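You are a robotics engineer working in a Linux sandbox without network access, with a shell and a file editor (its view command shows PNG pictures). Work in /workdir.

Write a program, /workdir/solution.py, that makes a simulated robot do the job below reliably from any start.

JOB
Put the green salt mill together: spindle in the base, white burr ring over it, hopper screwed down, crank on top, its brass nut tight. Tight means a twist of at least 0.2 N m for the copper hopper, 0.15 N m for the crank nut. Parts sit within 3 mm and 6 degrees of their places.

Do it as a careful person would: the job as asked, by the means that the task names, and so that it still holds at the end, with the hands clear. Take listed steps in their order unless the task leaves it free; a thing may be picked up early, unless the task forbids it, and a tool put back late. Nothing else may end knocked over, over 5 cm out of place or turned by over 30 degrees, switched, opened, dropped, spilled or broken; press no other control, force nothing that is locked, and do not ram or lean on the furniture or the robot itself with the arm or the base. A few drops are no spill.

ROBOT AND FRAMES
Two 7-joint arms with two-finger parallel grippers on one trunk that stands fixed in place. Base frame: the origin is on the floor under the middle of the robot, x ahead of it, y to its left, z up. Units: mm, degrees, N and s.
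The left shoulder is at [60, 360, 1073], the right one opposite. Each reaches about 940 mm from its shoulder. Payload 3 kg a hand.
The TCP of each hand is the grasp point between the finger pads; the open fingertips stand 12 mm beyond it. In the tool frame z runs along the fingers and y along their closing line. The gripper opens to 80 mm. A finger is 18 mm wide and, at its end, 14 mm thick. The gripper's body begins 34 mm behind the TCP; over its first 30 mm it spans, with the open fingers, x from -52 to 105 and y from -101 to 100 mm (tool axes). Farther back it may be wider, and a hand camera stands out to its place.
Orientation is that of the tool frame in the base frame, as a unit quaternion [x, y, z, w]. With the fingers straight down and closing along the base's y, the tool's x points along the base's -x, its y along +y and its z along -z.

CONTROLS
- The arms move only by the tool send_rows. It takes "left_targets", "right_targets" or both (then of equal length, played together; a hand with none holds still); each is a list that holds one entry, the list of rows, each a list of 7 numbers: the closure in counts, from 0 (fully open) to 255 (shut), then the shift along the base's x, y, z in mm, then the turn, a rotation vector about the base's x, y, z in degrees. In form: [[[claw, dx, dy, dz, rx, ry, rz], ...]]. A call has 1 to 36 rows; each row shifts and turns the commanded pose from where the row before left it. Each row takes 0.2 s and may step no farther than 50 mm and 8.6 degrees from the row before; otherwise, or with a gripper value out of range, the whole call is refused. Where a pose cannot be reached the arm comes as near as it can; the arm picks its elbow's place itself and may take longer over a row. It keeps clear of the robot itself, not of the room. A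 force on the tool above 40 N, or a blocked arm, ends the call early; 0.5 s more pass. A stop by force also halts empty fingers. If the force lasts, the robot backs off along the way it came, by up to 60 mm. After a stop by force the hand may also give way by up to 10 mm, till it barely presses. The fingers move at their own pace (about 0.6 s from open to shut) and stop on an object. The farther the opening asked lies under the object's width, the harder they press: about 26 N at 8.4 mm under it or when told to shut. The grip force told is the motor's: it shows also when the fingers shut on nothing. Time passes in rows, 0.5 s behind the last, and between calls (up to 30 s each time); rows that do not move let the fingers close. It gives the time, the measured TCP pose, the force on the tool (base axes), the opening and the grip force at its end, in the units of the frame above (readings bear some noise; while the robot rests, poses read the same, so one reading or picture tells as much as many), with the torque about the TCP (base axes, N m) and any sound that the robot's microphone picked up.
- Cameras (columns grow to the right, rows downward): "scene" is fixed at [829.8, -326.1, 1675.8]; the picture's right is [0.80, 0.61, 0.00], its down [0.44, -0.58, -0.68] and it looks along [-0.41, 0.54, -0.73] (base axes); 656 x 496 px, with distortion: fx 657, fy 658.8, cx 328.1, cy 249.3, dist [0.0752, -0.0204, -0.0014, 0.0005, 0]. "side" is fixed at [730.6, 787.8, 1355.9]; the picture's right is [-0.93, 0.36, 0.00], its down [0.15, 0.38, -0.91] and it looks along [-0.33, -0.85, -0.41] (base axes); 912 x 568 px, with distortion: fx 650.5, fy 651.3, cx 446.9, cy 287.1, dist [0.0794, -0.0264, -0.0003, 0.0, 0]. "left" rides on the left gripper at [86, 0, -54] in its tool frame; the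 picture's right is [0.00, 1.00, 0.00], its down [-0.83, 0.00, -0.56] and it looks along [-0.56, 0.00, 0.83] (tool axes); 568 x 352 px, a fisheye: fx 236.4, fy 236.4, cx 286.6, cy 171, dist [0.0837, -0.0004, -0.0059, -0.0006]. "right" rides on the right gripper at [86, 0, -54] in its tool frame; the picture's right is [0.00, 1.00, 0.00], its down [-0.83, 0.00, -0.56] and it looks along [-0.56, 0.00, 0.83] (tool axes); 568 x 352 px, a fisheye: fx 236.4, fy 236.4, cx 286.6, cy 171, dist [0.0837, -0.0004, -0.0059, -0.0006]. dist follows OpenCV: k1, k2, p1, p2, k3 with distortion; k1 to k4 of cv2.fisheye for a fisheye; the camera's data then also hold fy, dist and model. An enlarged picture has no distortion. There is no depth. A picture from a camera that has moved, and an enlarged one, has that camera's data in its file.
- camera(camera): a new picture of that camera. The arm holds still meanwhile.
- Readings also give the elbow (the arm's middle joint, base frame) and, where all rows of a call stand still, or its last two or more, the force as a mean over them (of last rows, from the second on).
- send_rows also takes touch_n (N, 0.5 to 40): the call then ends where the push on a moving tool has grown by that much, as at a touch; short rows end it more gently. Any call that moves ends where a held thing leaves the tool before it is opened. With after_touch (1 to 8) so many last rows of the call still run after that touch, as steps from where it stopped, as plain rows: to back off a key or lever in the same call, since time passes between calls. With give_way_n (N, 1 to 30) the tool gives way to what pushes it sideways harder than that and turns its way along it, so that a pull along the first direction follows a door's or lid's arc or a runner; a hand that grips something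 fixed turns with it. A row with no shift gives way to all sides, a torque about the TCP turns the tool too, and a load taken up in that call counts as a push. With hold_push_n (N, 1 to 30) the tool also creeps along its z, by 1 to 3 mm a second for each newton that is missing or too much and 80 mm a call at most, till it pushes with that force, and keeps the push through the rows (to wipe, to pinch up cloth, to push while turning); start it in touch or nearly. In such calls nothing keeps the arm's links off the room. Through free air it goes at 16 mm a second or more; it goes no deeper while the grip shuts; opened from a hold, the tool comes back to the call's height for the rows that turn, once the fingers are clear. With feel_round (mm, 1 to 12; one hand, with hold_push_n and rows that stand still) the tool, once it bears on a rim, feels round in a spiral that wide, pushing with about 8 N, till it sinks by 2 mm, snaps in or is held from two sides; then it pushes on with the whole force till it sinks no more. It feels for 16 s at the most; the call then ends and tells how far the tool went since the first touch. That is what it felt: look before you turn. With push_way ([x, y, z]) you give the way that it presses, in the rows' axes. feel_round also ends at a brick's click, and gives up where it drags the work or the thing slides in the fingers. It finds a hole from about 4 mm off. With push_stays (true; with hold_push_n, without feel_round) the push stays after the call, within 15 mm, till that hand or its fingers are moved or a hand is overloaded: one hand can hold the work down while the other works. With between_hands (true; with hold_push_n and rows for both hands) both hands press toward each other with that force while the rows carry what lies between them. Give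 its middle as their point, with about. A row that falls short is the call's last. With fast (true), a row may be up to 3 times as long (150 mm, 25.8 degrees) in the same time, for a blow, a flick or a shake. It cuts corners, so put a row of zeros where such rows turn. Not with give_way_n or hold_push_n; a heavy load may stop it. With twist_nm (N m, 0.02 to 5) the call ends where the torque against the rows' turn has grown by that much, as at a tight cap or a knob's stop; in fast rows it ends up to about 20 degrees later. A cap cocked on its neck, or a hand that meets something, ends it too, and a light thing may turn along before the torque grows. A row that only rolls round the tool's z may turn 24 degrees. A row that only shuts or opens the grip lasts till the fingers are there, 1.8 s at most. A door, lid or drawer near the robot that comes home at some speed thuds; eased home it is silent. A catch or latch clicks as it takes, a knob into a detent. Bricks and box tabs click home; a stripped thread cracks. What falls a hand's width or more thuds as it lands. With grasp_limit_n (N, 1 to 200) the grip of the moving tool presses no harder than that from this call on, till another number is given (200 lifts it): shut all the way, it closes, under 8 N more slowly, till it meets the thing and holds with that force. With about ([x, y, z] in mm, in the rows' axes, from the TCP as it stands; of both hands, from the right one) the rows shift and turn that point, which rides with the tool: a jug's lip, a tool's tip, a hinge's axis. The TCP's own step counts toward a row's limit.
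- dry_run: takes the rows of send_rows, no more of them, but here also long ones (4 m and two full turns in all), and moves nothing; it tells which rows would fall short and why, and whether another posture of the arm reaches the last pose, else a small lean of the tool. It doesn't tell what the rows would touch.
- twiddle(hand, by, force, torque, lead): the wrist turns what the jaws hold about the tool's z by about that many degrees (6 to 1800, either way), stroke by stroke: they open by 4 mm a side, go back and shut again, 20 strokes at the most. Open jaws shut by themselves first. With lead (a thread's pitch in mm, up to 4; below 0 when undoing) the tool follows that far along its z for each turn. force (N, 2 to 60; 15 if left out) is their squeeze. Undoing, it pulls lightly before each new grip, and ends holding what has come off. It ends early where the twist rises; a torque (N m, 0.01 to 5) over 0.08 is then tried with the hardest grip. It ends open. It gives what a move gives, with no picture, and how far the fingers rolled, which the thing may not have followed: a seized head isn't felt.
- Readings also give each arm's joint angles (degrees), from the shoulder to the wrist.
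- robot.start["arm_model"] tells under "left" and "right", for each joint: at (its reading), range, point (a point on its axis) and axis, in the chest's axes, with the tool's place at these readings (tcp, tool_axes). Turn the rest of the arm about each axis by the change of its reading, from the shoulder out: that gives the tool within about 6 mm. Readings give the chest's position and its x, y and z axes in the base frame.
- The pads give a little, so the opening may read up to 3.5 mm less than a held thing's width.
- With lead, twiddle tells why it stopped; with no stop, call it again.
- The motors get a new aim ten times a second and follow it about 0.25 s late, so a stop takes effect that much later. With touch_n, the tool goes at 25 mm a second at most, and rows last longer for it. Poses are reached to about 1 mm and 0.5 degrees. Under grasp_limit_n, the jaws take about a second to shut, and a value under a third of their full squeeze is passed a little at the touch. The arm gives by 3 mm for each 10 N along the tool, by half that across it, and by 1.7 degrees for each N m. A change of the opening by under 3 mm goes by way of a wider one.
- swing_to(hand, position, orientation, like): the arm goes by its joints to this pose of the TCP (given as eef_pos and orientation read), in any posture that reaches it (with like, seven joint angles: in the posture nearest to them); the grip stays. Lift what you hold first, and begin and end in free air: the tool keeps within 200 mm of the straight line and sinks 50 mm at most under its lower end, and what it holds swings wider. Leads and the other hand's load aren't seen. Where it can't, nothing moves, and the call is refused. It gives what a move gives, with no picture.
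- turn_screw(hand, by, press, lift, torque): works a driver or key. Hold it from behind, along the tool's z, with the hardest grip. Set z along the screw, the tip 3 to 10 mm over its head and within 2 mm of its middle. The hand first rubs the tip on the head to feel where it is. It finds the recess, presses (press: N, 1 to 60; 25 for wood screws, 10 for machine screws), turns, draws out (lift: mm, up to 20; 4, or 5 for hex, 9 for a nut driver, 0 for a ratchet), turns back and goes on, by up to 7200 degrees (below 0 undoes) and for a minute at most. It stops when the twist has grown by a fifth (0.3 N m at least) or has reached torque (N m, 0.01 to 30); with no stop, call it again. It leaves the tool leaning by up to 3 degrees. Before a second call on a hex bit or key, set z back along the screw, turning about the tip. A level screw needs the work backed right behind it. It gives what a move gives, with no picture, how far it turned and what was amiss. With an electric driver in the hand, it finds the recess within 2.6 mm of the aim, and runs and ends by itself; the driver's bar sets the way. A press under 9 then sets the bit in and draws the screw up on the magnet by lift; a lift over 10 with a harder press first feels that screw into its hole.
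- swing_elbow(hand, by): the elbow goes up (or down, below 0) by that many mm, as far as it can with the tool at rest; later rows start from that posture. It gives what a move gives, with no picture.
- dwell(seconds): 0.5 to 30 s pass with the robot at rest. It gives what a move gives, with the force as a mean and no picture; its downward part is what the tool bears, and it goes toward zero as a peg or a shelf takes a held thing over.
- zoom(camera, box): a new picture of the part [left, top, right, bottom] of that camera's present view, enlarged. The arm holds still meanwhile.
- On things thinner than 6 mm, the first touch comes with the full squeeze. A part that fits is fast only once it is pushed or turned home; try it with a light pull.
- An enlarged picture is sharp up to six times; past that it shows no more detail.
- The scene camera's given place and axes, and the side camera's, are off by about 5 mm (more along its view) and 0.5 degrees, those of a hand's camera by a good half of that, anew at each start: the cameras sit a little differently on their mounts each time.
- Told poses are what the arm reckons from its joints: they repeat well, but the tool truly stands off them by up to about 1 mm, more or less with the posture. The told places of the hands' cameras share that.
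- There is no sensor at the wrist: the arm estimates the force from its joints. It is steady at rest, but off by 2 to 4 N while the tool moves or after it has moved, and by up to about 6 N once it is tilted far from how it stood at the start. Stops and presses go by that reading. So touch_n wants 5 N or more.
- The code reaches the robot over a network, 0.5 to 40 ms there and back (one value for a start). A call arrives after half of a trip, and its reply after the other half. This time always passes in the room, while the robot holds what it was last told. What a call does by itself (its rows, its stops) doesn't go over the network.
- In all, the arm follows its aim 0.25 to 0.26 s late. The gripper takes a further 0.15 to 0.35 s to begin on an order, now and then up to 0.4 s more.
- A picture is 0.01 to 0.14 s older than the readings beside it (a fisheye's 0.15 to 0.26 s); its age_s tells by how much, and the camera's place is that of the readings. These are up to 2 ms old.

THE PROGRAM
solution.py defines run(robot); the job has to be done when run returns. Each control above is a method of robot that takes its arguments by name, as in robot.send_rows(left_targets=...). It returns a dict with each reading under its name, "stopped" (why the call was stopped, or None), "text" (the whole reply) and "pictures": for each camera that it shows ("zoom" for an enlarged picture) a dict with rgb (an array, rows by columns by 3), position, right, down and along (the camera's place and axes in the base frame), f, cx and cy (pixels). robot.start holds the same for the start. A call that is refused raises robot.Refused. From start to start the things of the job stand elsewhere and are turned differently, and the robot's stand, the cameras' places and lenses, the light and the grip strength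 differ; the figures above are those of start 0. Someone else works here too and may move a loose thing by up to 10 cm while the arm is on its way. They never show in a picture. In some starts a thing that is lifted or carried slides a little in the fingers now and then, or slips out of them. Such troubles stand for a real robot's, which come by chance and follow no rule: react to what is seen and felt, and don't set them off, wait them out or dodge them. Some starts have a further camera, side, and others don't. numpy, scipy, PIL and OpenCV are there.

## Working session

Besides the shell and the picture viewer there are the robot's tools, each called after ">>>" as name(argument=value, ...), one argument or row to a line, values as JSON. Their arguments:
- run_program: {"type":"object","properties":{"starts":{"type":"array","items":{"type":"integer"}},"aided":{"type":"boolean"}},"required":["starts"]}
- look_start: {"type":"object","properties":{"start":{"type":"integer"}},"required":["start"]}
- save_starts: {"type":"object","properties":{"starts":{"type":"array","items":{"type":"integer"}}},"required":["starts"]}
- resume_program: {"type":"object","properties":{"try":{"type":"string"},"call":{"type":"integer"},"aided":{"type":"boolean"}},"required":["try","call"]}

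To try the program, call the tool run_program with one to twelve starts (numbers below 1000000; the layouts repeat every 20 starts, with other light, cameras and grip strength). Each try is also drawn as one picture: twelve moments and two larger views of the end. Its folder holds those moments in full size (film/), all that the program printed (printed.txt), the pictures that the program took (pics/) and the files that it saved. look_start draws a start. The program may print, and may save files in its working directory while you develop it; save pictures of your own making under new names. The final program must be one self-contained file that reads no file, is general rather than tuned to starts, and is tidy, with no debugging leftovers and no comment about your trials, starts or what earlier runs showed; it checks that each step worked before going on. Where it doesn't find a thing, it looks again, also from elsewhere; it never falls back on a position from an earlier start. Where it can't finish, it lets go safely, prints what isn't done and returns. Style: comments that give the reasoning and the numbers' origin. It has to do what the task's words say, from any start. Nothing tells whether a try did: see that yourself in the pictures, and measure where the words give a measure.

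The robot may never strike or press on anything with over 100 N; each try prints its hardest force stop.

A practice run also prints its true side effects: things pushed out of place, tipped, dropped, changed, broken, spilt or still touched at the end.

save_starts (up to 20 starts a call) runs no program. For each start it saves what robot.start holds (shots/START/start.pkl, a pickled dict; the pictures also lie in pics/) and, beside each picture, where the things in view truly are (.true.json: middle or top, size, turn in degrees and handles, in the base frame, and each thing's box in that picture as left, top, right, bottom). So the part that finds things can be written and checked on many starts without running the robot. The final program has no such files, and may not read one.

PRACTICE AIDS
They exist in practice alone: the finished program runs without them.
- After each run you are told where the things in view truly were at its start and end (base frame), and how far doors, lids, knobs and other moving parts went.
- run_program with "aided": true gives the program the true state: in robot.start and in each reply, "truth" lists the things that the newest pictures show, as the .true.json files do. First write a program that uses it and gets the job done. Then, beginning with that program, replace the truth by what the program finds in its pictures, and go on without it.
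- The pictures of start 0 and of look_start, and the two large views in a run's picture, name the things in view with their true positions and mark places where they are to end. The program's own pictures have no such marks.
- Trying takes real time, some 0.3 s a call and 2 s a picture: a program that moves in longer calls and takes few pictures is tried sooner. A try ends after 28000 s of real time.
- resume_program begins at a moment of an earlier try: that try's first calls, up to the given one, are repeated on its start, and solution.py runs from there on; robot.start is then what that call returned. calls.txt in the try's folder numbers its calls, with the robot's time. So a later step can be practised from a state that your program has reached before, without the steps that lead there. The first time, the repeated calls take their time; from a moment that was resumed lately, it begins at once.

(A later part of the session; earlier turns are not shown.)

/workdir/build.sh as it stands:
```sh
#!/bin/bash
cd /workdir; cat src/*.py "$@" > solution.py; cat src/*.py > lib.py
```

```bash
cd /workdir && sed -n 330,700p src/6_job.py
```

```text
        table = self.table
        hand = raised(pose, table.mill_cloud(95)[:, 2].max() + CLEARANCE) @ held.inverse()
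        if part is crank and held.R[0, 0] > 0:
            # Its arm lies under the camera, which must look past it at the spindle.
            hand = hand @ Pose(EY * (25 if held.R[1, 0] > -0.15 else -25))
        for distance in range(45, 230, 4):
            lookout = hand.shifted(-distance * hand.axis * (1, 1, 0))
            camera = lookout @ self.arms[0].told_mount
            if angle_between(camera.axis, table.middle + EZ * 0.7 * table.mill.height - camera.p) < 36:
                return lookout
        return None

    def see_held(self, arm):
        """A part may have slid or turned between the pads."""
        part = arm.part
        view = arm.look((arm.pose @ arm.held)(part.middle), part.radius + 12)
        guess, closing, pads = view.tool @ arm.held, view.tool.R[:, 1], view.tool(EZ * PAD_MIDDLE)
        axes = np.c_[np.cross(closing, guess.axis), closing, guess.axis]
        view.blockers = view.hand[:1]

        def spin(pose, span):
            return [] if part.round else [Freedom(pose.axis, span, pose.p)]

        def slid(pitch, across, along):
            # Its weight can only draw it downward.
            pose = guess.shifted(-0.6 * (along - 1) * guess.axis)
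            freedoms = [Freedom(closing, pitch, pads)] + shifts(across, 1, along, axes=axes)
            pose, _ = fit(part.shape, pose, [view], spin(pose, 14) + freedoms, 1.0)
            freedoms = [Freedom(closing, min(pitch, 2), pads), Freedom(axes[:, 0], 0.7, pads)]
            freedoms += spin(pose, 3) + shifts(0.6, 0.6, 0.6, axes=axes)
            return fit(part.shape, pose, [view], freedoms, 0.7)

        reach = 5 if part is crank else min(0.6 * part.height, 18)
        pose, score = plainest([slid(8 if part is crank else 0.5, 0.6, 1), slid(20, 0.6, reach)])
        if score < part.sure + 0.05:
            pose, score = plainest([(pose, score), slid(30, 8, reach)])
        if score < part.sure:
            raise Trouble(f"the {part.name} cannot be made out in the hand")
        arm.held = view.tool.inverse() @ pose

    def see_mill(self, arm):
        """Measure the mill from close by; returns whether it is there."""
        table, mill = self.table, self.table.mill
        view = arm.look(table.middle + EZ * mill.height * 0.7, 75)
        pose, score = table.locate(mill, table.places[mill], view, 6, rise=3)
        if score < mill.sure + 0.15:
            pose, score = plainest([(pose, score), table.locate(mill, pose, view, 30, rise=1)])
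        if score < mill.sure:
            del table.places[mill]
            self.look_round(arm, table.middle)
            return False
        table.note(mill, pose)
        return True

    def see_spindle_end(self, arm):
        guess = Pose(self.table.middle + EZ * spindle.seat)
        view = arm.look(guess(EZ * 106), 16)
        freedoms = [Freedom(EZ, 30, guess.p)] + shifts(2, 2, 0.5)
        pose, score = self.table.fit(spindle, guess, view, freedoms, 0.25, SPINDLE_END)
        if score < spindle.sure and arm.part is crank:
            raise Trouble("the spindle's hexagon cannot be made out")
        # Seen from the side, the thread's outline is ragged; for the nut the mill's axis will do.
        return guess if score < spindle.sure else pose

    def line_up(self, arm):
        """Bring the held part over the mill; returns the pose in which it will land."""
        part, table, pose = arm.part, self.table, None
        for _ in range(6):
            if table.mill not in table.places:
                self.survey(table.mill)
                self.take_turn(arm)
            pose = pose or self.plan_placing(arm, part, arm.held)
            if not pose:
                arm.misses += 3
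                raise Trouble(f"as it is held, the {part.name} cannot be brought to the mill")
            self.travel(arm, self.lookout_for(part, arm.held, pose))
            self.see_held(arm)
            yaw, shift = bearing(pose.R[:, 0]), 0
            there = self.see_mill(arm)
            if there and part in (crank, nut):
                end = self.see_spindle_end(arm)
                shift = end.p - EZ * spindle.seat - table.middle
                if part is crank:
                    yaw += wrap(bearing(end.R[:, 0]) - yaw, 60)
            landing = there and self.landing(part, arm.held, yaw, table.cloud())
            pose = landing and landing[0].shifted(shift)
            # A large correction would bring errors of the arm's own with it: look again from there.
            better = pose and self.lookout_for(part, arm.held, pose)
            if better and np.linalg.norm(better.p - arm.pose.p) < 7 and turn_between(better, arm.pose) < 8:
                return pose
        raise Trouble(f"the {part.name} cannot be lined up with the mill")

    def insert(self, arm):
        part = arm.part
        arm.misses += 1
        pose = self.line_up(arm)
        goal = pose @ arm.held.inverse()
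        entry = EZ * (self.table.level + part.entry - pose.p[2])
        arm.creep(raised(goal.shifted(entry), arm.aim.p[2]))
        arm.creep(goal.shifted(entry))
        closing = goal.R[:, 1]
        for ahead, aside in PROBES:
            probe = goal.shifted(part.play * (ahead * np.cross(closing, EZ) + aside * closing))
            arm.creep(probe.shifted(entry))
            arm.settle_at(probe.shifted(entry))
            # Sliding down a chamfer can take more than the lightest touch.
            for force in (6, 12):
                arm.feel_to(probe.shifted(-EZ * (0 if part is ring else 4)), force, step=1.5)
                arm.rest()
                high = arm.pose.p[2] - goal.p[2]
                if high < 2.2:
                    arm.let_go()
                    self.table.riders[part] = Pose(EZ * part.lands, pose.R)
                    return
            entry = EZ * (high + 3)
            arm.creep(probe.shifted(entry))
        raise Trouble(f"the {part.name} caught {high:.0f} mm above its place")

    def put_down(self, arm):
        """Leave the held part on a bare spot with room round it, to take it anew or for good."""
        part, table = arm.part, self.table
        with contextlib.suppress(Trouble):
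            self.see_held(arm)
        others, opening, bare = table.cloud(), opening_for(part), table.bare_room()
        rest = self.rest_for(part, arm.held)[1] or table.dropped(part, arm.pose @ arm.held)
        rest = rest.shifted(-rest(part.middle) * (1, 1, 0))
        places = table.ground.reshape(*bare.shape, 3)[::5, ::5][bare[::5, ::5] > 20]
        plans = []
        for place, yaw in itertools.product(places, range(0, 360, 30)):
            pose = Pose(place * (1, 1, 0), turn(EZ * yaw)) @ rest
            hand = pose @ arm.held.inverse()
            # A part on its side may roll a little, so it needs bare table all round.
            under = np.vstack([pose(corners([part.box])), hand(corners(fingers(opening)[::2]))])
            margin = sample(bare, (under - table.ground[0])[None, :, :2] / 5).min()
            cost = arm.effort(hand) + apart(place, table.middle) / 60
            if margin > 5 and cost < 12:
                plans.append((cost + 150 / min(margin, 50), pose, hand))
        best = np.inf, None
        for cost, pose, hand in sorted(plans, key=lambda plan: plan[0])[:400]:
            room = min(gap([part.box], [pose], others), room_for(hand, opening, others))
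            cost += 400 / (1 + min(room, room_for(next(self.grasps(part, pose))[0], opening, others)))
            if room > 5 and cost < best[0] and arm.can_reach(raised(hand, hand.p[2] + 150), hand):
                best = cost, hand
        hand = best[1]
        if not hand:
            raise Trouble(f"there is no place to put the {part.name} down")
        self.travel(arm, raised(hand, self.safe_height(arm, hand)))
        # It may hang lower than it did, so any touch near the table will do.
        if arm.feel_to(hand.shifted(-EZ * 10), force=8, step=3) > 35:
            table.bare &= np.linalg.norm((table.ground - hand.p)[:, :2], axis=1) > 40
            raise Trouble(f"the {part.name} met something on its way down")
        table.note(part, table.dropped(part, arm.pose @ arm.held))
        arm.let_go()

    # ----- checking and tightening -----

    def see_crank(self, arm):
        """How the crank is turned on the mill; until the nut is tight it sags by up to 6 degrees."""
        table = self.table
        hub = table.pose_of(crank).p
        view = arm.look(hub + EZ * 15, 105)
        pose, _ = table.fit(crank, Pose(hub, turn(EY * 4)), view, [Freedom(EZ, 180, hub)], 2)
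        freedoms = [Freedom(pose.R[:, 1], 6, hub), Freedom(EZ, 4, hub)] + shifts(0.6, 0.6, 1)
        pose, score = table.fit(crank, pose, view, freedoms, 1)
        table.riders[crank] = Pose(hub - table.middle, pose.R)
        return score > crank.sure

    def see_rider(self, arm, part):
        """The pose, from the mill's middle, of a part put on it: on the axis, or failing that askew."""
        table, shape, guess = self.table, part.shape, Pose(self.table.middle + EZ * (part.seat + 5))
        if part is crank:
            self.see_crank(arm)
            shape, guess.R = HUB, table.riders[crank].R
        middle = shape.cloud.mean(0)
        radius = np.linalg.norm(shape.cloud - middle, axis=1).max()
        view = arm.look(guess(middle), radius + 12)
        pose, score = table.fit(part, guess, view, shifts(1.5, 1.5, 8), 0.8, shape)
        if score < part.sure + 0.05:
            freedoms = [Freedom(way, 24, guess(middle)) for way in (EX, EY)] + shifts(4, 4, 12)
            askew = table.fit(part, guess.shifted(EZ * 5), view, freedoms, max(radius / 11, 1.5), shape)
            pose, score = plainest([(pose, score), askew])
        if score < part.sure:
            del table.riders[part]
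            raise Trouble(f"the {part.name} is not on the mill")
        table.riders[part] = Pose(-table.middle) @ pose
        return table.riders[part]

    def over_mill(self):
        """Bring an empty hand above the mill, which it measures; returns that arm."""
        for _ in range(4):
            self.survey(self.table.mill)
            arm = self.active
            if not arm or self.stretch(arm, self.table.middle) > 780:
                arm = min(self.arms, key=lambda arm: self.stretch(arm, self.table.middle))
            self.take_turn(arm)
            easy = arm.easy_yaw(self.table.middle)
            yaw = np.clip(arm.yaw_of(arm.aim), easy - 130, easy + 130)
            self.travel(arm, Pose(self.table.middle + EZ * HOVER, facing(yaw)))
            if self.see_mill(arm):
                return arm
        raise Trouble("the mill is never where it was seen")

    def check_seat(self, part, highest):
        """Make sure that it is straight on the mill, no higher than that; returns the arm above it.

        The job allows 3 mm and 6 degrees; the crank hangs that much until the nut is tight.
        """
        arm = self.over_mill()
        pose = self.see_rider(arm, part)
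        off = np.linalg.norm(pose.p - EZ * np.clip(pose.p[2], part.seat, highest))
        lean = angle_between(pose.axis, EZ)
        if off > 3 or lean > (10 if part is crank else 6):
            # Once its thread has caught, it would take the whole mill along.
            if pose.p[2] > part.lands - 1.5:
                self.lift_off(part)
            raise Trouble(f"the {part.name} sat {off:.1f} mm and {lean:.0f} degrees off")
        return arm

    def lift_off(self, part):
        arm, hand = self.plan_grasp(part)
        self.travel(arm, raised(hand, self.table.level + HOVER))
        self.take(arm, part, hand)

    def screw_down(self, arm, part, grip, pitch, torque):
        """Turn the part until it stops on its seat; the TCP stays grip mm above its foot."""
        arm.open_to(opening_for(part))
        left = self.table.riders[part].p[2] - part.seat
        for _ in range(6):
            hand = Pose(self.table.pose_of(part).p + EZ * grip, facing(arm.yaw_of(arm.aim)))
            arm.creep(hand)
            arm.settle_at(hand)
            reply = arm.call("twiddle", hand=arm.name, by=1080, force=15, torque=torque, lead=pitch)
            arm.aim, arm.closure = arm.pose, closure_for(arm.width)
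            before, left = left, self.see_rider(arm, part).p[2] - part.seat
            # A whole call takes it down by 3 mm or more; its height is seen to about 1 mm.
            stuck = before - left < 1
            if left < 2.5 and (stuck or "stopped:" in reply["text"]):
                return
            if stuck:
                break
        raise Trouble(f"the {part.name} stays {left:.1f} mm above its seat")

    def roll_tight(self, arm, part, degrees):
        """Turn on clockwise with the hardest grip, yielding after every 20 degrees or less."""
        yaw = arm.easy_yaw(arm.aim.p) + degrees / 2 if degrees > 30 else arm.yaw_of(arm.aim)
        arm.go(Pose(arm.aim.p, facing(yaw)))
        arm.shut()
        if not arm.grips(part):
            raise Trouble(f"the fingers did not get hold of the {part.name}")
        for turned in np.linspace(0, degrees, 2 + degrees // 21)[1:]:
            arm.move(Pose(arm.aim.p, facing(yaw - turned)), turn_step=min(7, degrees / 4))
            yield
        arm.open_to(opening_for(part))

    def tighten_hopper(self):
        """The heavy base slips on the table only at 0.35 N m, which sets the torque."""
        arm = self.check_seat(hopper, hopper.lands + 1)
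        # Gripping its top 15 mm keeps the palm off the spindle's tip.
        self.screw_down(arm, hopper, 70, 2.0, 0.3)
        list(self.roll_tight(arm, hopper, 8))

    def block_crank(self, arm):
        """Hold level fingers in the knob's way, or spindle and crank would turn with the nut."""
        middle = self.table.middle
        for off, opening in itertools.product((50, 40, 60, 30, 70), (0, 54)):
            # Straight from the shoulder the wrist would come too near it.
            way = bearing(arm.shoulder - middle) - arm.side * off
            stop = Pose(middle + 82 * heading(way) + EZ * 161, facing(way + 180, 90))
            way_in = [stop.shifted(out * heading(way)) for out in (0, 12, 24, 36, 48)]
            above = stop.shifted(80 * heading(way) + EZ * 75)
            if gap(fingers(opening), way_in, self.table.cloud()) > 5 and arm.can_reach(above, way_in[-1], stop):
                arm.open_to(opening)
                arm.go(above, way_in[-1], step=25)
                arm.creep(stop)
                arm.open_to(min(opening, 28))
                return heading(way - 90)
        raise Trouble(f"the {arm.name} hand cannot reach the crank's knob")

    def unblock_crank(self, arm):
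        if abs(arm.aim.axis[2]) < 0.1 and not arm.part:
            arm.open_to(arm.width + 20 * (arm.width > 10))
            arm.go(arm.aim.shifted(-70 * arm.aim.axis), step=15)
            self.park(arm)

    def tighten_nut(self):
        arm = self.check_seat(nut, nut.lands + 1)
        if not self.see_crank(arm):
            raise Trouble("the crank cannot be made out")
        helper = self.other(arm)
        push = self.block_crank(helper)
        self.screw_down(arm, nut, 14, 1.0, 0.25)
        # The nut tightens over a further third of a turn, until the pads slip at 0.27 N m or more.
        # The knob's push on the other hand tells the twist, to about 0.05 N m.
        for _ in range(3):
            pushes = [helper.force @ push for _ in self.roll_tight(arm, nut, 240)]
            arm.rest(2)
            twist = (np.mean(pushes[-7:]) - helper.force @ push) * KNOB_X / 1000
            if twist > 0.15:
                break
        if twist < 0.1:
            raise Trouble(f"the nut takes a twist of only {twist:.2f} N m")
        self.unblock_crank(helper)

    # ----- the whole -----

    def recover(self):
        """After trouble: find out what the hands still hold, and take them up out of the way."""
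        for arm in self.arms:
            arm.rest()
            arm.aim = arm.pose
            if arm.has_dropped():
                if apart(arm.pose.p, self.table.middle) < 40:
                    self.table.riders[arm.part] = Pose(EZ * arm.part.lands)
                else:
                    self.table.places[arm.part] = self.table.dropped(arm.part, arm.pose @ arm.held)
                arm.part = None
            self.unblock_crank(arm)
            if not arm.part and arm.closure == SHUT:
                arm.open_to(arm.width + 14)
        for arm in self.arms:
            self.rise(arm)

    def mount(self, part):
        attempts = ATTEMPTS
        while attempts > 0:
            try:
                if self.active.part and self.active.misses >= 3:
                    self.put_down(self.active)
                if part not in self.table.riders:
                    if not self.active.part:
                        self.pick(part)
                    self.insert(self.active)
                if part is hopper:
                    self.tighten_hopper()
                if part is nut:
                    self.tighten_nut()
                self.check_seat(part, part.seat)
                if part in (ring, hopper):
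                    self.table.fix(part)
                self.done.append(part)
                return
            except (Trouble, self.robot.Refused) as trouble:
                print(f"{part.name}: {trouble}")
                attempts -= ATTEMPTS // 2 if isinstance(trouble, Lost) else 1
                self.recover()
        raise Trouble(f"the {part.name} could not be mounted")

    def withdraw(self):
        """Put down what is still held and take the hands clear."""
        for arm in self.arms if self.table.middle is not None else ():
            try:
                if arm.part:
                    self.put_down(arm)
                self.park(arm)
            except (Trouble, self.robot.Refused) as trouble:
                print(f"While withdrawing: {trouble}")


def run(robot):
    job = Job(robot)
    try:
        job.find_base()
        for part in PARTS:
            job.mount(part)
        print("The mill is together.")
    except (Trouble, robot.Refused) as trouble:
        print(f"Gave up: {trouble}. Not done:", ", ".join(p.name for p in PARTS if p not in job.done))
    job.withdraw()
```

>>> resume_program(
  try="049_start4",
  call=156,
  aided=true,
)

```text
start 4: the program ran to its end; ended at 268 s after 4 calls; force stops 0; side effects: sm hopper on the floor; picture: runs/050_start4/film.png
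truly, at the start (base frame, mm): salt mill base middle [618.0, -67.0, 953.0], turned -85.0 degrees; burr spindle middle [618.0, 145.0, 976.0], turned -21.0 degrees; burr ring middle [500.0, -11.0, 929.0], turned -110.0 degrees; mill crank middle [545.0, 90.0, 937.0], turned -71.0 degrees; copper hopper middle [615.0, -228.0, 955.0], turned 115.0 degrees; crank nut middle [537.0, -188.0, 926.0], turned -43.0 degrees; spindle block middle [647.0, 75.0, 928.0], turned -90.0 degrees; cooling rack middle [855.0, 290.0, 927.0], turned -90.0 degrees; dinner plate middle [845.0, -70.0, 930.0], turned -90.0 degrees
truly, at the end (base frame, mm): salt mill base middle [618.0, -67.0, 953.0], turned -85.0 degrees; burr spindle middle [618.0, -67.0, 1018.0], turned -49.0 degrees; burr ring middle [619.0, -67.0, 985.0], turned -161.0 degrees; mill crank middle [545.0, 90.0, 937.0], turned -71.0 degrees; copper hopper middle [494.0, -863.0, 29.0], turned -49.0 degrees; crank nut middle [539.0, -176.0, 926.0], turned -44.0 degrees; dinner plate middle [845.0, -70.0, 930.0], turned -90.0 degrees; spindle block middle [647.0, 75.0, 928.0], turned -90.0 degrees; end drawer middle [675.0, -22.0, 770.0], slid to 0.0 (shut 0.0, open 400.0); kitchen roll middle [1045.0, -185.0, 1033.0], turned -90.0 degrees
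truly, parts that move: end drawer slides from 0 (shut) to 400 (open) mm: 0 at the start, 0 to 0 on the way, 0 at the end
55.0 7.4
[614.3, -227.3, 1110.0] 38.9 stopped in row 24 (right hand): the held thing left the tool; the commanded pose is now the measured one []
```

View /workdir/runs/050_start4/film.png

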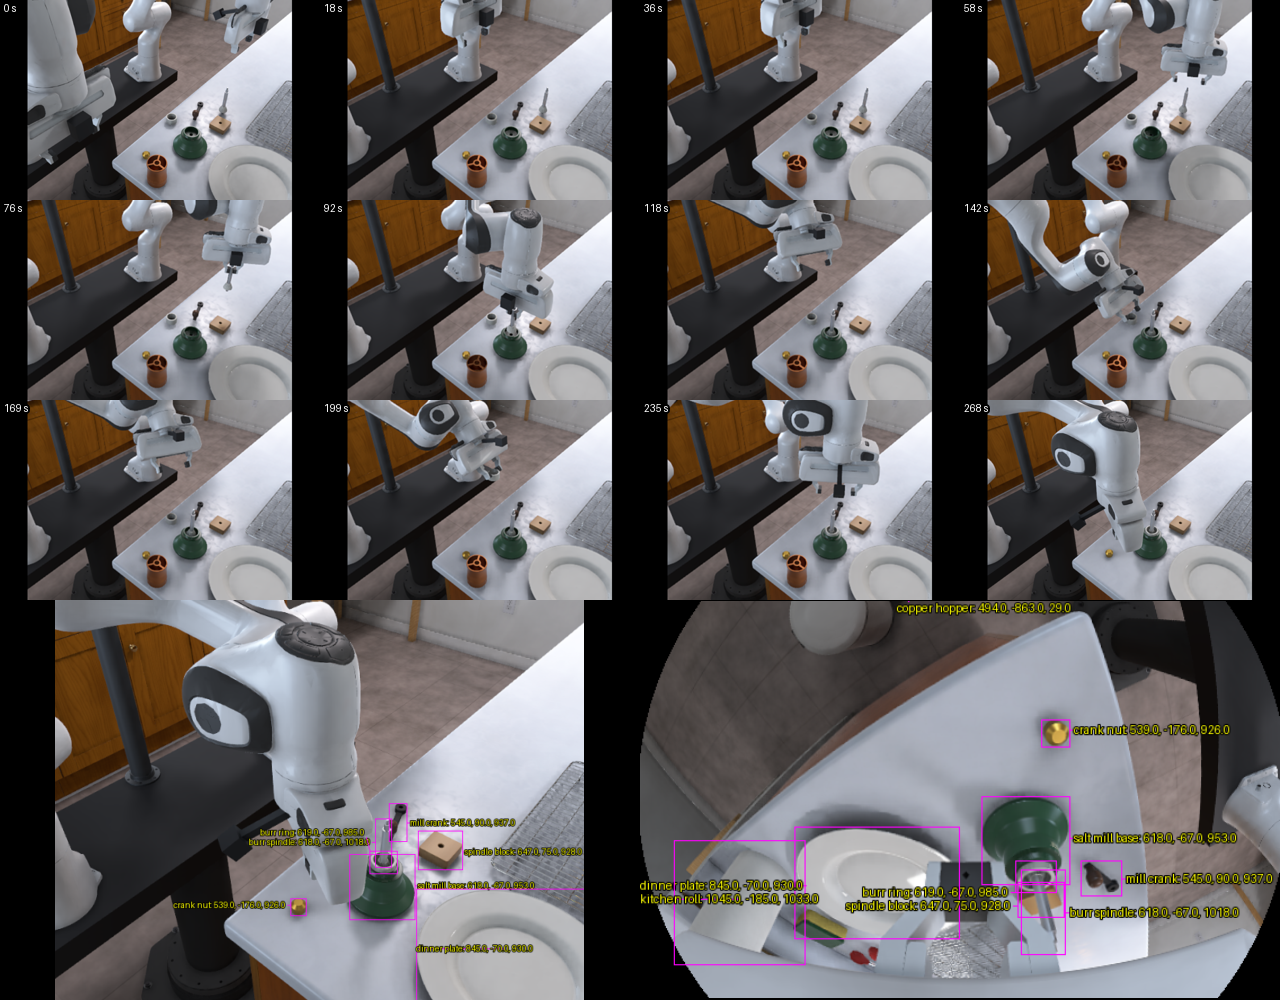

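```bash
cd /workdir && python3 slips.py; cat runs/050_start4/calls.txt | tail -8 | cut -c1-250
```

```text
028_start0 8 
029_start0 11 crank h=142 ht0 gf=25.5 -> d=339 z=19 tilt 0
032_start0 7 
032_start1 9 ring h=16 ht42 gf=36.1 -> d=16 z=929 tilt 0; ring h=47 ht42 gf=36.0 -> d=2 z=929 tilt 0
033_start0 7 
033_start1 7 
033_start3 5 
033_start4 5 ring h=205 ht42 gf=33.8 -> d=33 z=929 tilt 0
036_start10 6 hopper h=103 ht0 gf=43.6 -> d=69 z=947 tilt 91; hopper h=121 ht86 gf=42.7 -> d=2 z=1021 tilt 0
036_start14 5 
036_start17 4 
036_start2 8 
038_start17 13 crank h=57 ht0 gf=30.4 -> d=27 z=937 tilt 0; crank h=190 ht0 gf=29.5 -> d=17 z=937 tilt 0
038_start2 3 
038_start5 6 
038_start6 5 
039_start17 4 
039_start7 5 
039_start8 5 
040_start11 5 
040_start17 5 
040_start2 14 spindle h=16 ht42 gf=39.8 -> d=1 z=928 tilt 96; hopper h=57 ht0 gf=40.4 -> d=7 z=955 tilt 0; nut h=83 ht0 gf=39.8 -> d=24 z=929 tilt 135
040_start9 6 
041_start2 8 
042_start2 5 nut h=165 ht24 gf=40.4 -> d=387 z=930 tilt 90
048_start2 3 nut h=48 ht15 gf=39.7 -> d=35 z=930 tilt 90
049_start1 12 
049_start12 8 
049_start13 11 
049_start4 6 hopper h=129 ht0 gf=34.1 -> d=778 z=29 tilt 91
153 251.3 s dwell
154 252.5 s send_rows
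155 253.8 s dwell
156 255.7 s send_rows
157 258.2 s send_rows
158 259.4 s send_rows
159 264.6 s send_rows
160 268.2 s dwell
```

```bash
cd /workdir && ./build.sh dev2.py && python3 -c "import solution" && cat dev2.py && cat lg.sh
```

```text
# ======================= dev hooks =======================
import pickle, time
LOG=[]; TRUTH={}; LASTV=[None]; SEEN={}
def dev_draw(view,items,tag=''):
    im=(255*(view.rgb/255)**.7).astype(np.uint8)
    for (shape,pose),col in zip(items,[(255,0,0),(0,255,255),(255,0,255),(255,255,0)]*3):
        P,_=view.edges_of(shape,pose)
        for u in view.project(pose(P)): cv2.circle(im,tuple(np.round(u*16).astype(int).tolist()),12,col,-1,cv2.LINE_AA,4)
    cv2.putText(im,tag,(4,im.shape[0]-8),0,.55,(255,0,0),1)
    LOG.append(tag); cv2.imwrite(f'fit_{len(LOG):03d}.jpg',im[...,::-1])
def nm(shape):
    return next((k for k,v in globals().items() if v is shape),'MILL' if shape.bodies else 'pads')
def ps(p): return f"{np.round(p.p,1).tolist()} ax{np.round(np.degrees(np.arcsin(np.clip(p.axis[:2],-1,1))),1).tolist()}{' up' if p.axis[2]>.5 else ' down' if p.axis[2]<-.5 else ' side'} yaw{bearing(p.R[:,0]):.1f}"
_LF=open('log.txt','w')
def log(*a): _LF.write(' '.join(map(str,a))+'\n'); _LF.flush()
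_print=print
def print(*a): _print(*a); log('!!',*a)
import sys
_fit=fit
def fit(shape,guess,views,*a,**k):
    p,s=_fit(shape,guess,views,*a,**k); names=[sys._getframe(i).f_code.co_name for i in (1,2,3)]
    if 'candidates' in names or 'spot_base' in names: return p,s
    who=next(n for n in names if n not in('fit','locate','slid'))
    log(f'    fit#{len(LOG)+1} {who} {nm(shape)} {ps(p)} s={s:.2f} moved {np.round(p.p-guess.p,1).tolist()}')
    dev_draw(views[-1],[(shape,p)],f'{len(LOG)+1} {who} {nm(shape)} {s:.2f}'); return p,s
_cand=Table.candidates
def candidates(self,part,views,tilt,**k):
    t=time.process_time(); r=_cand(self,part,views,tilt,**k); r and log(f'    cand {part.name} tilt {tilt}:',[(round(s,2),np.round(p.p[:2]).tolist()) for s,p in r[:4]],f'{time.process_time()-t:.1f}s'); return r
Table.candidates=candidates
_call=Arm.call
def call(self,control,**a):
    r=_call(self,control,**a)
    o={k:v for k,v in a.items() if not k.endswith('targets')}
    extra=[l for l in r['text'].split('\n') if not l.startswith(('left','right','chest','time_s'))]
    if r.get('stopped') or extra or (o and control!='dwell'):
        log(f"    [{r.get('time_s')}] {self.name} {control} {o} -> {self.pose.p.tolist()} yaw {self.yaw_of(self.pose):.0f} tilt {angle_between(self.pose.axis,-EZ):.0f} w={self.width} gf={self.readings[self.name+'_grip_force']} F={self.force.tolist()} Tz={self.torque[2]} | {' / '.join(extra)[:260]}")
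    return r
Arm.call=call
_rt=Job.roll_tight
def roll_tight(self,arm,part,deg):
    F=[]
    for _ in _rt(self,arm,part,deg):
        F.append(self.other(arm).force[:2]); yield
    if part is nut:
        arm.rest(2); d=np.array(F)-self.other(arm).force[:2]; log('  PUSH',np.round(d@unit(d.sum(0)),1).tolist())
Job.roll_tight=roll_tight
_zoom=Arm.zoom
def zoom(self,middle,half):
    rb=self.robot; z=rb.zoom
    class P:
        def __getattr__(s,n): return getattr(rb,n)
        def zoom(s,**k):
            r=z(**k); ch=[]; SEEN.clear()
            for t in r.get('truth',[]):
                v=(t['centre'],t.get('tilt')); n=t['name'].split()[-1]
                if n in TRUTH and (np.abs(np.subtract(TRUTH[n][0],v[0])).max()>=1 or TRUTH[n][1]!=v[1]): ch.append((n,v[0],t.get('yaw'),v[1]))
                TRUTH[n]=v; SEEN[n]=t
            if ch: log('    truth',ch)
            return r
    self.robot=P()
    try: LASTV[0]=_zoom(self,middle,half); return LASTV[0]
    finally: self.robot=rb
Arm.zoom=zoom
def _trace(name):
    f=getattr(Job,name)
    def g(self,*a,**k):
        log(f"[{self.arms[0].readings['time_s']} cpu {time.process_time():.0f}] {name}",*[x.name for x in a if hasattr(x,'name')]); r=f(self,*a,**k)
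        if name=='plan_grasp': log('    ->',r[0].name,np.round(r[1].p,1).tolist(),f'yaw {r[0].yaw_of(r[1]):.0f} tilt {-np.degrees(np.arcsin(r[1].R[2,0])):.0f}')
        if name=='see_held': log('    held',ps(a[0].held))
        return r
    setattr(Job,name,g)
for _n in 'mount pick plan_grasp insert see_held check_seat screw_down block_crank recover go_to_lookout put_down'.split():
    if hasattr(Job,_n): _trace(_n)

_NS=[0]
def _dump(name):
    f=getattr(Job,name); pp=lambda q:(q.p.copy(),q.R.copy())
    def g(self,arm,*a):
        t=self.table
        rec=dict(method=name,args=[x.name for x in a],arm=arm.name,part=arm.part and arm.part.name,held=arm.part and pp(arm.held),
                 middle=t.middle.copy(),places={k.name:pp(v) for k,v in t.places.items()},riders={k.name:pp(v) for k,v in t.riders.items()},nfixed=len(t.mill.shape.bodies)-1)
        first=[]; look=arm.look
        def lk(*b):
            v=look(*b)
            if not first: first.append(1); rec.update(png=cv2.imencode('.png',v.rgb)[1],camera=pp(v.camera),tool=pp(v.tool),focal=v.focal,centre=v.centre,width=arm.width,truth=dict(SEEN),pose=pp(arm.pose))
            return v
        arm.look=lk
        try: r=f(self,arm,*a)
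        finally:
            del arm.look
            if first: _NS[0]+=1; pickle.dump(rec,open(f'see_{_NS[0]:03d}.pkl','wb'))
        n={'burr ring':'ring'}
        if name=='see_held':
            k=n.get(arm.part.name,arm.part.name); tr=rec['truth'].get(k); now=Pose(*rec['tool'])@arm.held; was=Pose(*rec['tool'])@Pose(*rec['held'])
            if tr: log(f'  HELD {k} true-est {np.round(np.array(tr["centre"])-now(arm.part.middle),1).tolist()} true-prior {np.round(np.array(tr["centre"])-was(arm.part.middle),1).tolist()} tilt true {tr.get("tilt")} est {angle_between(now.axis,EZ):.1f}')
        return r
    setattr(Job,name,g)
for _n in 'see_held see_mill see_rider see_spindle_end see_loose'.split(): _dump(_n)
#!/bin/bash
# lg.sh RUN START [from-pattern] [n]
f=/workdir/runs/$(printf %03d $1)_start$2/log.txt
awk -v p="${3:-.}" '$0~p{f=1} f' $f | grep -v "touch_n': 10} .*| *$\| review \|cand \| search \| see_held [A-Z]\|    held " | head -${4:-50} | cut -c1-${5:-230}
```

>>> run_program(
  starts=[15,16,18,19,30,34],
  aided=true,
)

```text
start 15: the program ran to its end; ended at 821 s after 350 calls; force stops 0; side effects: none; picture: runs/051_start15/film.png
truly, at the start (base frame, mm): salt mill base middle [500.0, -11.0, 953.0], turned 0.0 degrees; burr spindle middle [606.0, 197.0, 976.0], turned -36.0 degrees; burr ring middle [616.0, -17.0, 929.0], turned -101.0 degrees; mill crank middle [499.0, 123.0, 937.0], turned -165.0 degrees; copper hopper middle [582.0, -132.0, 955.0], turned -5.0 degrees; crank nut middle [478.0, -193.0, 926.0], turned 100.0 degrees; spindle block middle [597.0, 125.0, 928.0], turned -90.0 degrees
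truly, at the end (base frame, mm): salt mill base middle [500.0, -11.0, 953.0], turned -11.0 degrees; burr spindle middle [500.0, -11.0, 1019.0], turned 40.0 degrees; burr ring middle [499.0, -11.0, 985.0], turned 37.0 degrees; mill crank middle [487.0, 28.0, 1077.0], turned 108.0 degrees; copper hopper middle [500.0, -11.0, 1015.0], turned -81.0 degrees; crank nut middle [500.0, -10.0, 1077.0], turned 112.0 degrees
truly, parts that move: end drawer slides from 0 (shut) to 400 (open) mm: 0 at the start, 0 to 0 on the way, 0 at the end; linen drawer slides from 0 (shut) to 400 (open) mm: 0 at the start, 0 to 0 on the way, 0 at the end
The mill is together.

start 16: the program ran to its end; ended at 853 s after 374 calls; force stops 0; side effects: none; picture: runs/051_start16/film.png
truly, at the start (base frame, mm): salt mill base middle [517.0, 103.0, 953.0], turned -93.0 degrees; burr spindle middle [396.0, 106.0, 976.0], turned -178.0 degrees; burr ring middle [539.0, -27.0, 929.0], turned 146.0 degrees; mill crank middle [388.0, 237.0, 937.0], turned 75.0 degrees; copper hopper middle [458.0, -9.0, 955.0], turned 175.0 degrees; crank nut middle [478.0, 236.0, 926.0], turned -178.0 degrees; spindle block middle [547.0, 225.0, 928.0], turned -90.0 degrees; dinner plate middle [745.0, 80.0, 930.0], turned -90.0 degrees
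truly, at the end (base frame, mm): salt mill base middle [516.0, 104.0, 953.0], turned -101.0 degrees; burr spindle middle [516.0, 103.0, 1019.0], turned 157.0 degrees; burr ring middle [517.0, 104.0, 985.0], turned -26.0 degrees; mill crank middle [527.0, 63.0, 1077.0], turned -75.0 degrees; copper hopper middle [516.0, 104.0, 1015.0], turned 112.0 degrees; crank nut middle [516.0, 103.0, 1077.0], turned 7.0 degrees
truly, parts that move: end drawer slides from 0 (shut) to 400 (open) mm: 0 at the start, 0 to 0 on the way, 0 at the end; linen drawer slides from 0 (shut) to 400 (open) mm: 0 at the start, 0 to 0 on the way, 0 at the end
The mill is together.

start 18: the program ran to its end; ended at 840 s after 364 calls; force stops 0; side effects: none; picture: runs/051_start18/film.png
truly, at the start (base frame, mm): salt mill base middle [465.0, 92.0, 953.0], turned 114.0 degrees; burr spindle middle [603.0, 93.0, 976.0], turned -106.0 degrees; burr ring middle [479.0, -47.0, 929.0], turned -78.0 degrees; mill crank middle [542.0, 304.0, 937.0], turned -156.0 degrees; copper hopper middle [600.0, -65.0, 955.0], turned -156.0 degrees; crank nut middle [513.0, -109.0, 926.0], turned 85.0 degrees; spindle block middle [597.0, 175.0, 928.0], turned -90.0 degrees
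truly, at the end (base frame, mm): salt mill base middle [465.0, 92.0, 953.0], turned 100.0 degrees; burr spindle middle [465.0, 92.0, 1019.0], turned 167.0 degrees; burr ring middle [464.0, 92.0, 985.0], turned -120.0 degrees; mill crank middle [447.0, 130.0, 1077.0], turned 115.0 degrees; copper hopper middle [465.0, 92.0, 1015.0], turned 144.0 degrees; crank nut middle [465.0, 93.0, 1077.0], turned -99.0 degrees
truly, parts that move: end drawer slides from 0 (shut) to 400 (open) mm: 0 at the start, 0 to 0 on the way, 0 at the end; linen drawer slides from 0 (shut) to 400 (open) mm: 0 at the start, 0 to 0 on the way, 0 at the end
hopper: the hopper is no longer there
The mill is together.

start 19: the program ran to its end; ended at 945 s after 422 calls; force stops 1, the hardest at 40 N; side effects: none; picture: runs/051_start19/film.png
truly, at the start (base frame, mm): salt mill base middle [512.0, -9.0, 953.0], turned -96.0 degrees; burr spindle middle [471.0, 118.0, 976.0], turned -21.0 degrees; burr ring middle [390.0, 27.0, 929.0], turned -161.0 degrees; mill crank middle [414.0, 121.0, 937.0], turned 81.0 degrees; copper hopper middle [533.0, -152.0, 955.0], turned -96.0 degrees; crank nut middle [414.0, -101.0, 926.0], turned 34.0 degrees; spindle block middle [547.0, 125.0, 928.0], turned -90.0 degrees; cooling rack middle [755.0, 340.0, 927.0], turned -90.0 degrees; dinner plate middle [745.0, -20.0, 930.0], turned -90.0 degrees
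truly, at the end (base frame, mm): salt mill base middle [512.0, -8.0, 953.0], turned -109.0 degrees; burr spindle middle [512.0, -8.0, 1019.0], turned 41.0 degrees; burr ring middle [512.0, -8.0, 985.0], turned 154.0 degrees; mill crank middle [499.0, 31.0, 1077.0], turned 109.0 degrees; copper hopper middle [512.0, -8.0, 1015.0], turned -167.0 degrees; crank nut middle [512.0, -7.0, 1077.0], turned -19.0 degrees
truly, parts that move: end drawer slides from 0 (shut) to 400 (open) mm: 0 at the start, 0 to 0 on the way, 0 at the end; linen drawer slides from 0 (shut) to 400 (open) mm: 0 at the start, 0 to 0 on the way, 0 at the end
burr ring: the burr ring is no longer there
burr ring: the burr ring slipped out of the fingers
The mill is together.

start 30: the program ran to its end; ended at 773 s after 324 calls; force stops 0; side effects: none; picture: runs/051_start30/film.png
truly, at the start (base frame, mm): salt mill base middle [581.0, 167.0, 953.0], turned 6.0 degrees; burr spindle middle [490.0, -4.0, 976.0], turned -39.0 degrees; burr ring middle [587.0, 58.0, 929.0], turned 4.0 degrees; mill crank middle [458.0, 173.0, 937.0], turned 138.0 degrees; copper hopper middle [572.0, -14.0, 955.0], turned 97.0 degrees; crank nut middle [498.0, 56.0, 926.0], turned 94.0 degrees; spindle block middle [597.0, 275.0, 928.0], turned -90.0 degrees
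truly, at the end (base frame, mm): salt mill base middle [581.0, 167.0, 953.0], turned -2.0 degrees; burr spindle middle [581.0, 167.0, 1019.0], turned -131.0 degrees; burr ring middle [581.0, 168.0, 985.0], turned 81.0 degrees; mill crank middle [599.0, 130.0, 1077.0], turned -64.0 degrees; copper hopper middle [581.0, 167.0, 1015.0], turned 36.0 degrees; crank nut middle [581.0, 166.0, 1077.0], turned -131.0 degrees
truly, parts that move: end drawer slides from 0 (shut) to 400 (open) mm: 0 at the start, 0 to 0 on the way, 0 at the end
The mill is together.

start 34: the program ran to its end; ended at 731 s after 368 calls; force stops 0; side effects: none; picture: runs/051_start34/film.png
truly, at the start (base frame, mm): salt mill base middle [571.0, -22.0, 953.0], turned -124.0 degrees; burr spindle middle [751.0, 87.0, 976.0], turned 106.0 degrees; burr ring middle [385.0, -38.0, 929.0], turned -1.0 degrees; mill crank middle [642.0, 159.0, 937.0], turned -12.0 degrees; copper hopper middle [556.0, 119.0, 955.0], turned 49.0 degrees; crank nut middle [460.0, 6.0, 926.0], turned -86.0 degrees; spindle block middle [687.0, 55.0, 928.0], turned -135.0 degrees; dinner plate middle [725.0, -187.0, 930.0], turned -135.0 degrees; kitchen roll middle [785.0, -410.0, 1033.0], turned -135.0 degrees
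truly, at the end (base frame, mm): salt mill base middle [572.0, -22.0, 953.0], turned -138.0 degrees; burr spindle middle [571.0, -22.0, 1018.0], turned 64.0 degrees; burr ring middle [571.0, -22.0, 985.0], turned -102.0 degrees; mill crank middle [623.0, 154.0, 931.0], turned 11.0 degrees; copper hopper middle [572.0, -22.0, 1015.0], turned -44.0 degrees; crank nut middle [460.0, 6.0, 926.0], turned -86.0 degrees
truly, parts that move: end drawer slides from 0 (shut) to 400 (open) mm: 0 at the start, 0 to 0 on the way, 0 at the end; linen drawer slides from 0 (shut) to 400 (open) mm: 0 at the start, 0 to 0 on the way, 0 at the end
hopper: the hopper slipped out of the fingers
crank: the crank slipped out of the fingers
crank: the crank is nowhere to be seen
crank: the crank is nowhere to be seen
Gave up: the crank could not be mounted. Not done: crank, nut
```

```bash
cd /workdir; grep -n "F=.*stopped\|!!" runs/051_start19/log.txt | grep -v "touch" | cut -c1-420; echo; ./lg.sh 51 34 "mount crank" 40 300
```

```text
80:!! burr ring: the burr ring is no longer there
102:    [205.3] right send_rows {} -> [421.9, -21.0, 989.5] yaw 180 tilt 42 w=0.0 gf=31.4 F=[1.0, 0.4, -0.1] Tz=0.17 | stopped in row 9 (right hand): the held thing left the tool; the commanded pose is now the measured one
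103:!! burr ring: the burr ring slipped out of the fingers
184:    [508.9] right twiddle {'hand': 'right', 'by': 1080, 'force': 15, 'torque': 0.3, 'lead': 2.0} -> [512.5, -8.8, 1048.9] yaw 53 tilt 0 w=69.9 gf=0.0 F=[0.6, 0.8, 1.2] Tz=0.03 | fingers rolled: 107.0 / strokes: 3 / stopped: the twist at the wrist rose to the torque asked for
317:    [903.4] right twiddle {'hand': 'right', 'by': 1080, 'force': 15, 'torque': 0.25, 'lead': 1.0} -> [511.2, -8.8, 1082.4] yaw 103 tilt 1 w=36.8 gf=0.0 F=[1.8, 0.0, 1.7] Tz=-0.04 | stops so far: 1, the hardest at 40 N / fingers rolled: 551.0 / strokes: 7 / stopped: the twist at the wrist rose to the torque asked for
348:!! The mill is together.

[420.9 cpu 59] mount crank
[420.9 cpu 59] pick crank
[420.9 cpu 59] plan_grasp crank
    -> left [602.5, 166.1, 931.3] yaw -12 tilt -0
[430.6 cpu 62] plan_grasp crank
    -> left [602.6, 166.8, 931.4] yaw -12 tilt -0
    truth [('drawer', [962.0, 291.0, 770.0], None, None)]
    fit#63 see_loose CRANK [602.3, 166.6, 918.1] ax[0.0, 0.0] up yaw-12.3 s=0.93 moved [-0.3, -0.2, 0.3]
    [459.3] left send_rows {'touch_n': 7} -> [602.6, 166.8, 931.2] yaw -12 tilt 0 w=38.5 gf=0.1 F=[1.0, -0.3, 1.1] Tz=-0.02 | 
    [460.8] left send_rows {'grasp_limit_n': 200} -> [602.6, 166.8, 931.0] yaw -12 tilt 0 w=22.1 gf=34.3 F=[1.1, 0.6, 0.9] Tz=0.03 | 
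[462.0 cpu 64] insert left
    [465.7] left send_rows {} -> [602.6, 167.2, 1016.2] yaw -12 tilt 0 w=0.0 gf=23.1 F=[0.0, 0.3, -0.8] Tz=-0.07 | stopped in row 17 (left hand): the held thing left the tool; the commanded pose is now the measured one
!! crank: the crank slipped out of the fingers
[465.7 cpu 64] recover
[470.9 cpu 64] pick crank
[470.9 cpu 64] plan_grasp crank
    -> left [602.4, 166.9, 931.4] yaw -12 tilt -0
    truth [('crank', [623.0, 154.0, 931.0], 11.0, 77), ('drawer', [638.0, -33.0, 770.0], None, None)]
    fit#66 identify CRANK [581.3, 157.7, 917.8] ax[0.0, 0.0] up yaw11.0 s=0.49 moved [0.0, 0.2, 0.0]
[476.5 cpu 71] go_to_lookout
    fit#67 identify CRANK [731.3, 373.7, 917.8] ax[0.0, 0.0] up yaw44.2 s=0.52 moved [-4.6, -4.5, 0.0]
[489.9 cpu 80] go_to_lookout
    fit#68 identify CRANK [582.9, 159.0, 917.8] ax[0.0, 0.0] up yaw18.9 s=0.38 moved [6.0, -2.0, 0.0]
    fit#69 identify CRANK [1012.8, -364.5, 917.8] ax[0.0, 0.0] up yaw-120.8 s=0.27 moved [-0.7, -0.3, 0.0]
[507.6 cpu 87] go_to_lookout
    fit#70 identify CRANK [978.5, -368.1, 917.8] ax[0.0, 0.0] up yaw-128.0 s=0.38 moved [1.2, 0.9, 0.0]
    fit#71 identify CRANK [893.2, 129.3, 917.8] ax[0.0, 0.0] up yaw-47.7 s=0.40 moved [0.2, -0.5, 0.0]
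[523.5 cpu 95] go_to_lookout
    fit#72 identify CRANK [568.8, 154.5, 917.8] ax[0.0, 0.0] up yaw11.0 s=0.46 moved [-5.0, -1.2, 0.0]
[538.4 cpu 100] go_to_lookout
[550.5 cpu 107] go_to_lookout
[562.6 cpu 115] go_to_lookout
    fit#73 identify CRANK [580.5, 155.3, 917.8] ax[0.0, 0.0] up yaw10.0 s=0.49 moved [0.2, 0.6, 0.0]
    fit#74 identify CRANK [488.9, -298.8, 917.8] ax[0.0, 0.0] up yaw-45.5 s=0.26 moved [-3.3, -1.2, 0.0]
    fit#75 identify CRANK [137.1, -124.8, 917.8] ax[0.0, 0.0] up yaw11.0 s=0.47 moved [-0.6, -0.7, 0.0]
[579.3 cpu 124] go_to_lookout
!! crank: the crank is nowhere to be seen
[597.0 cpu 133] recover
[606.9 cpu 133] pick crank
[606.9 cpu 133] go_to_lookout
```

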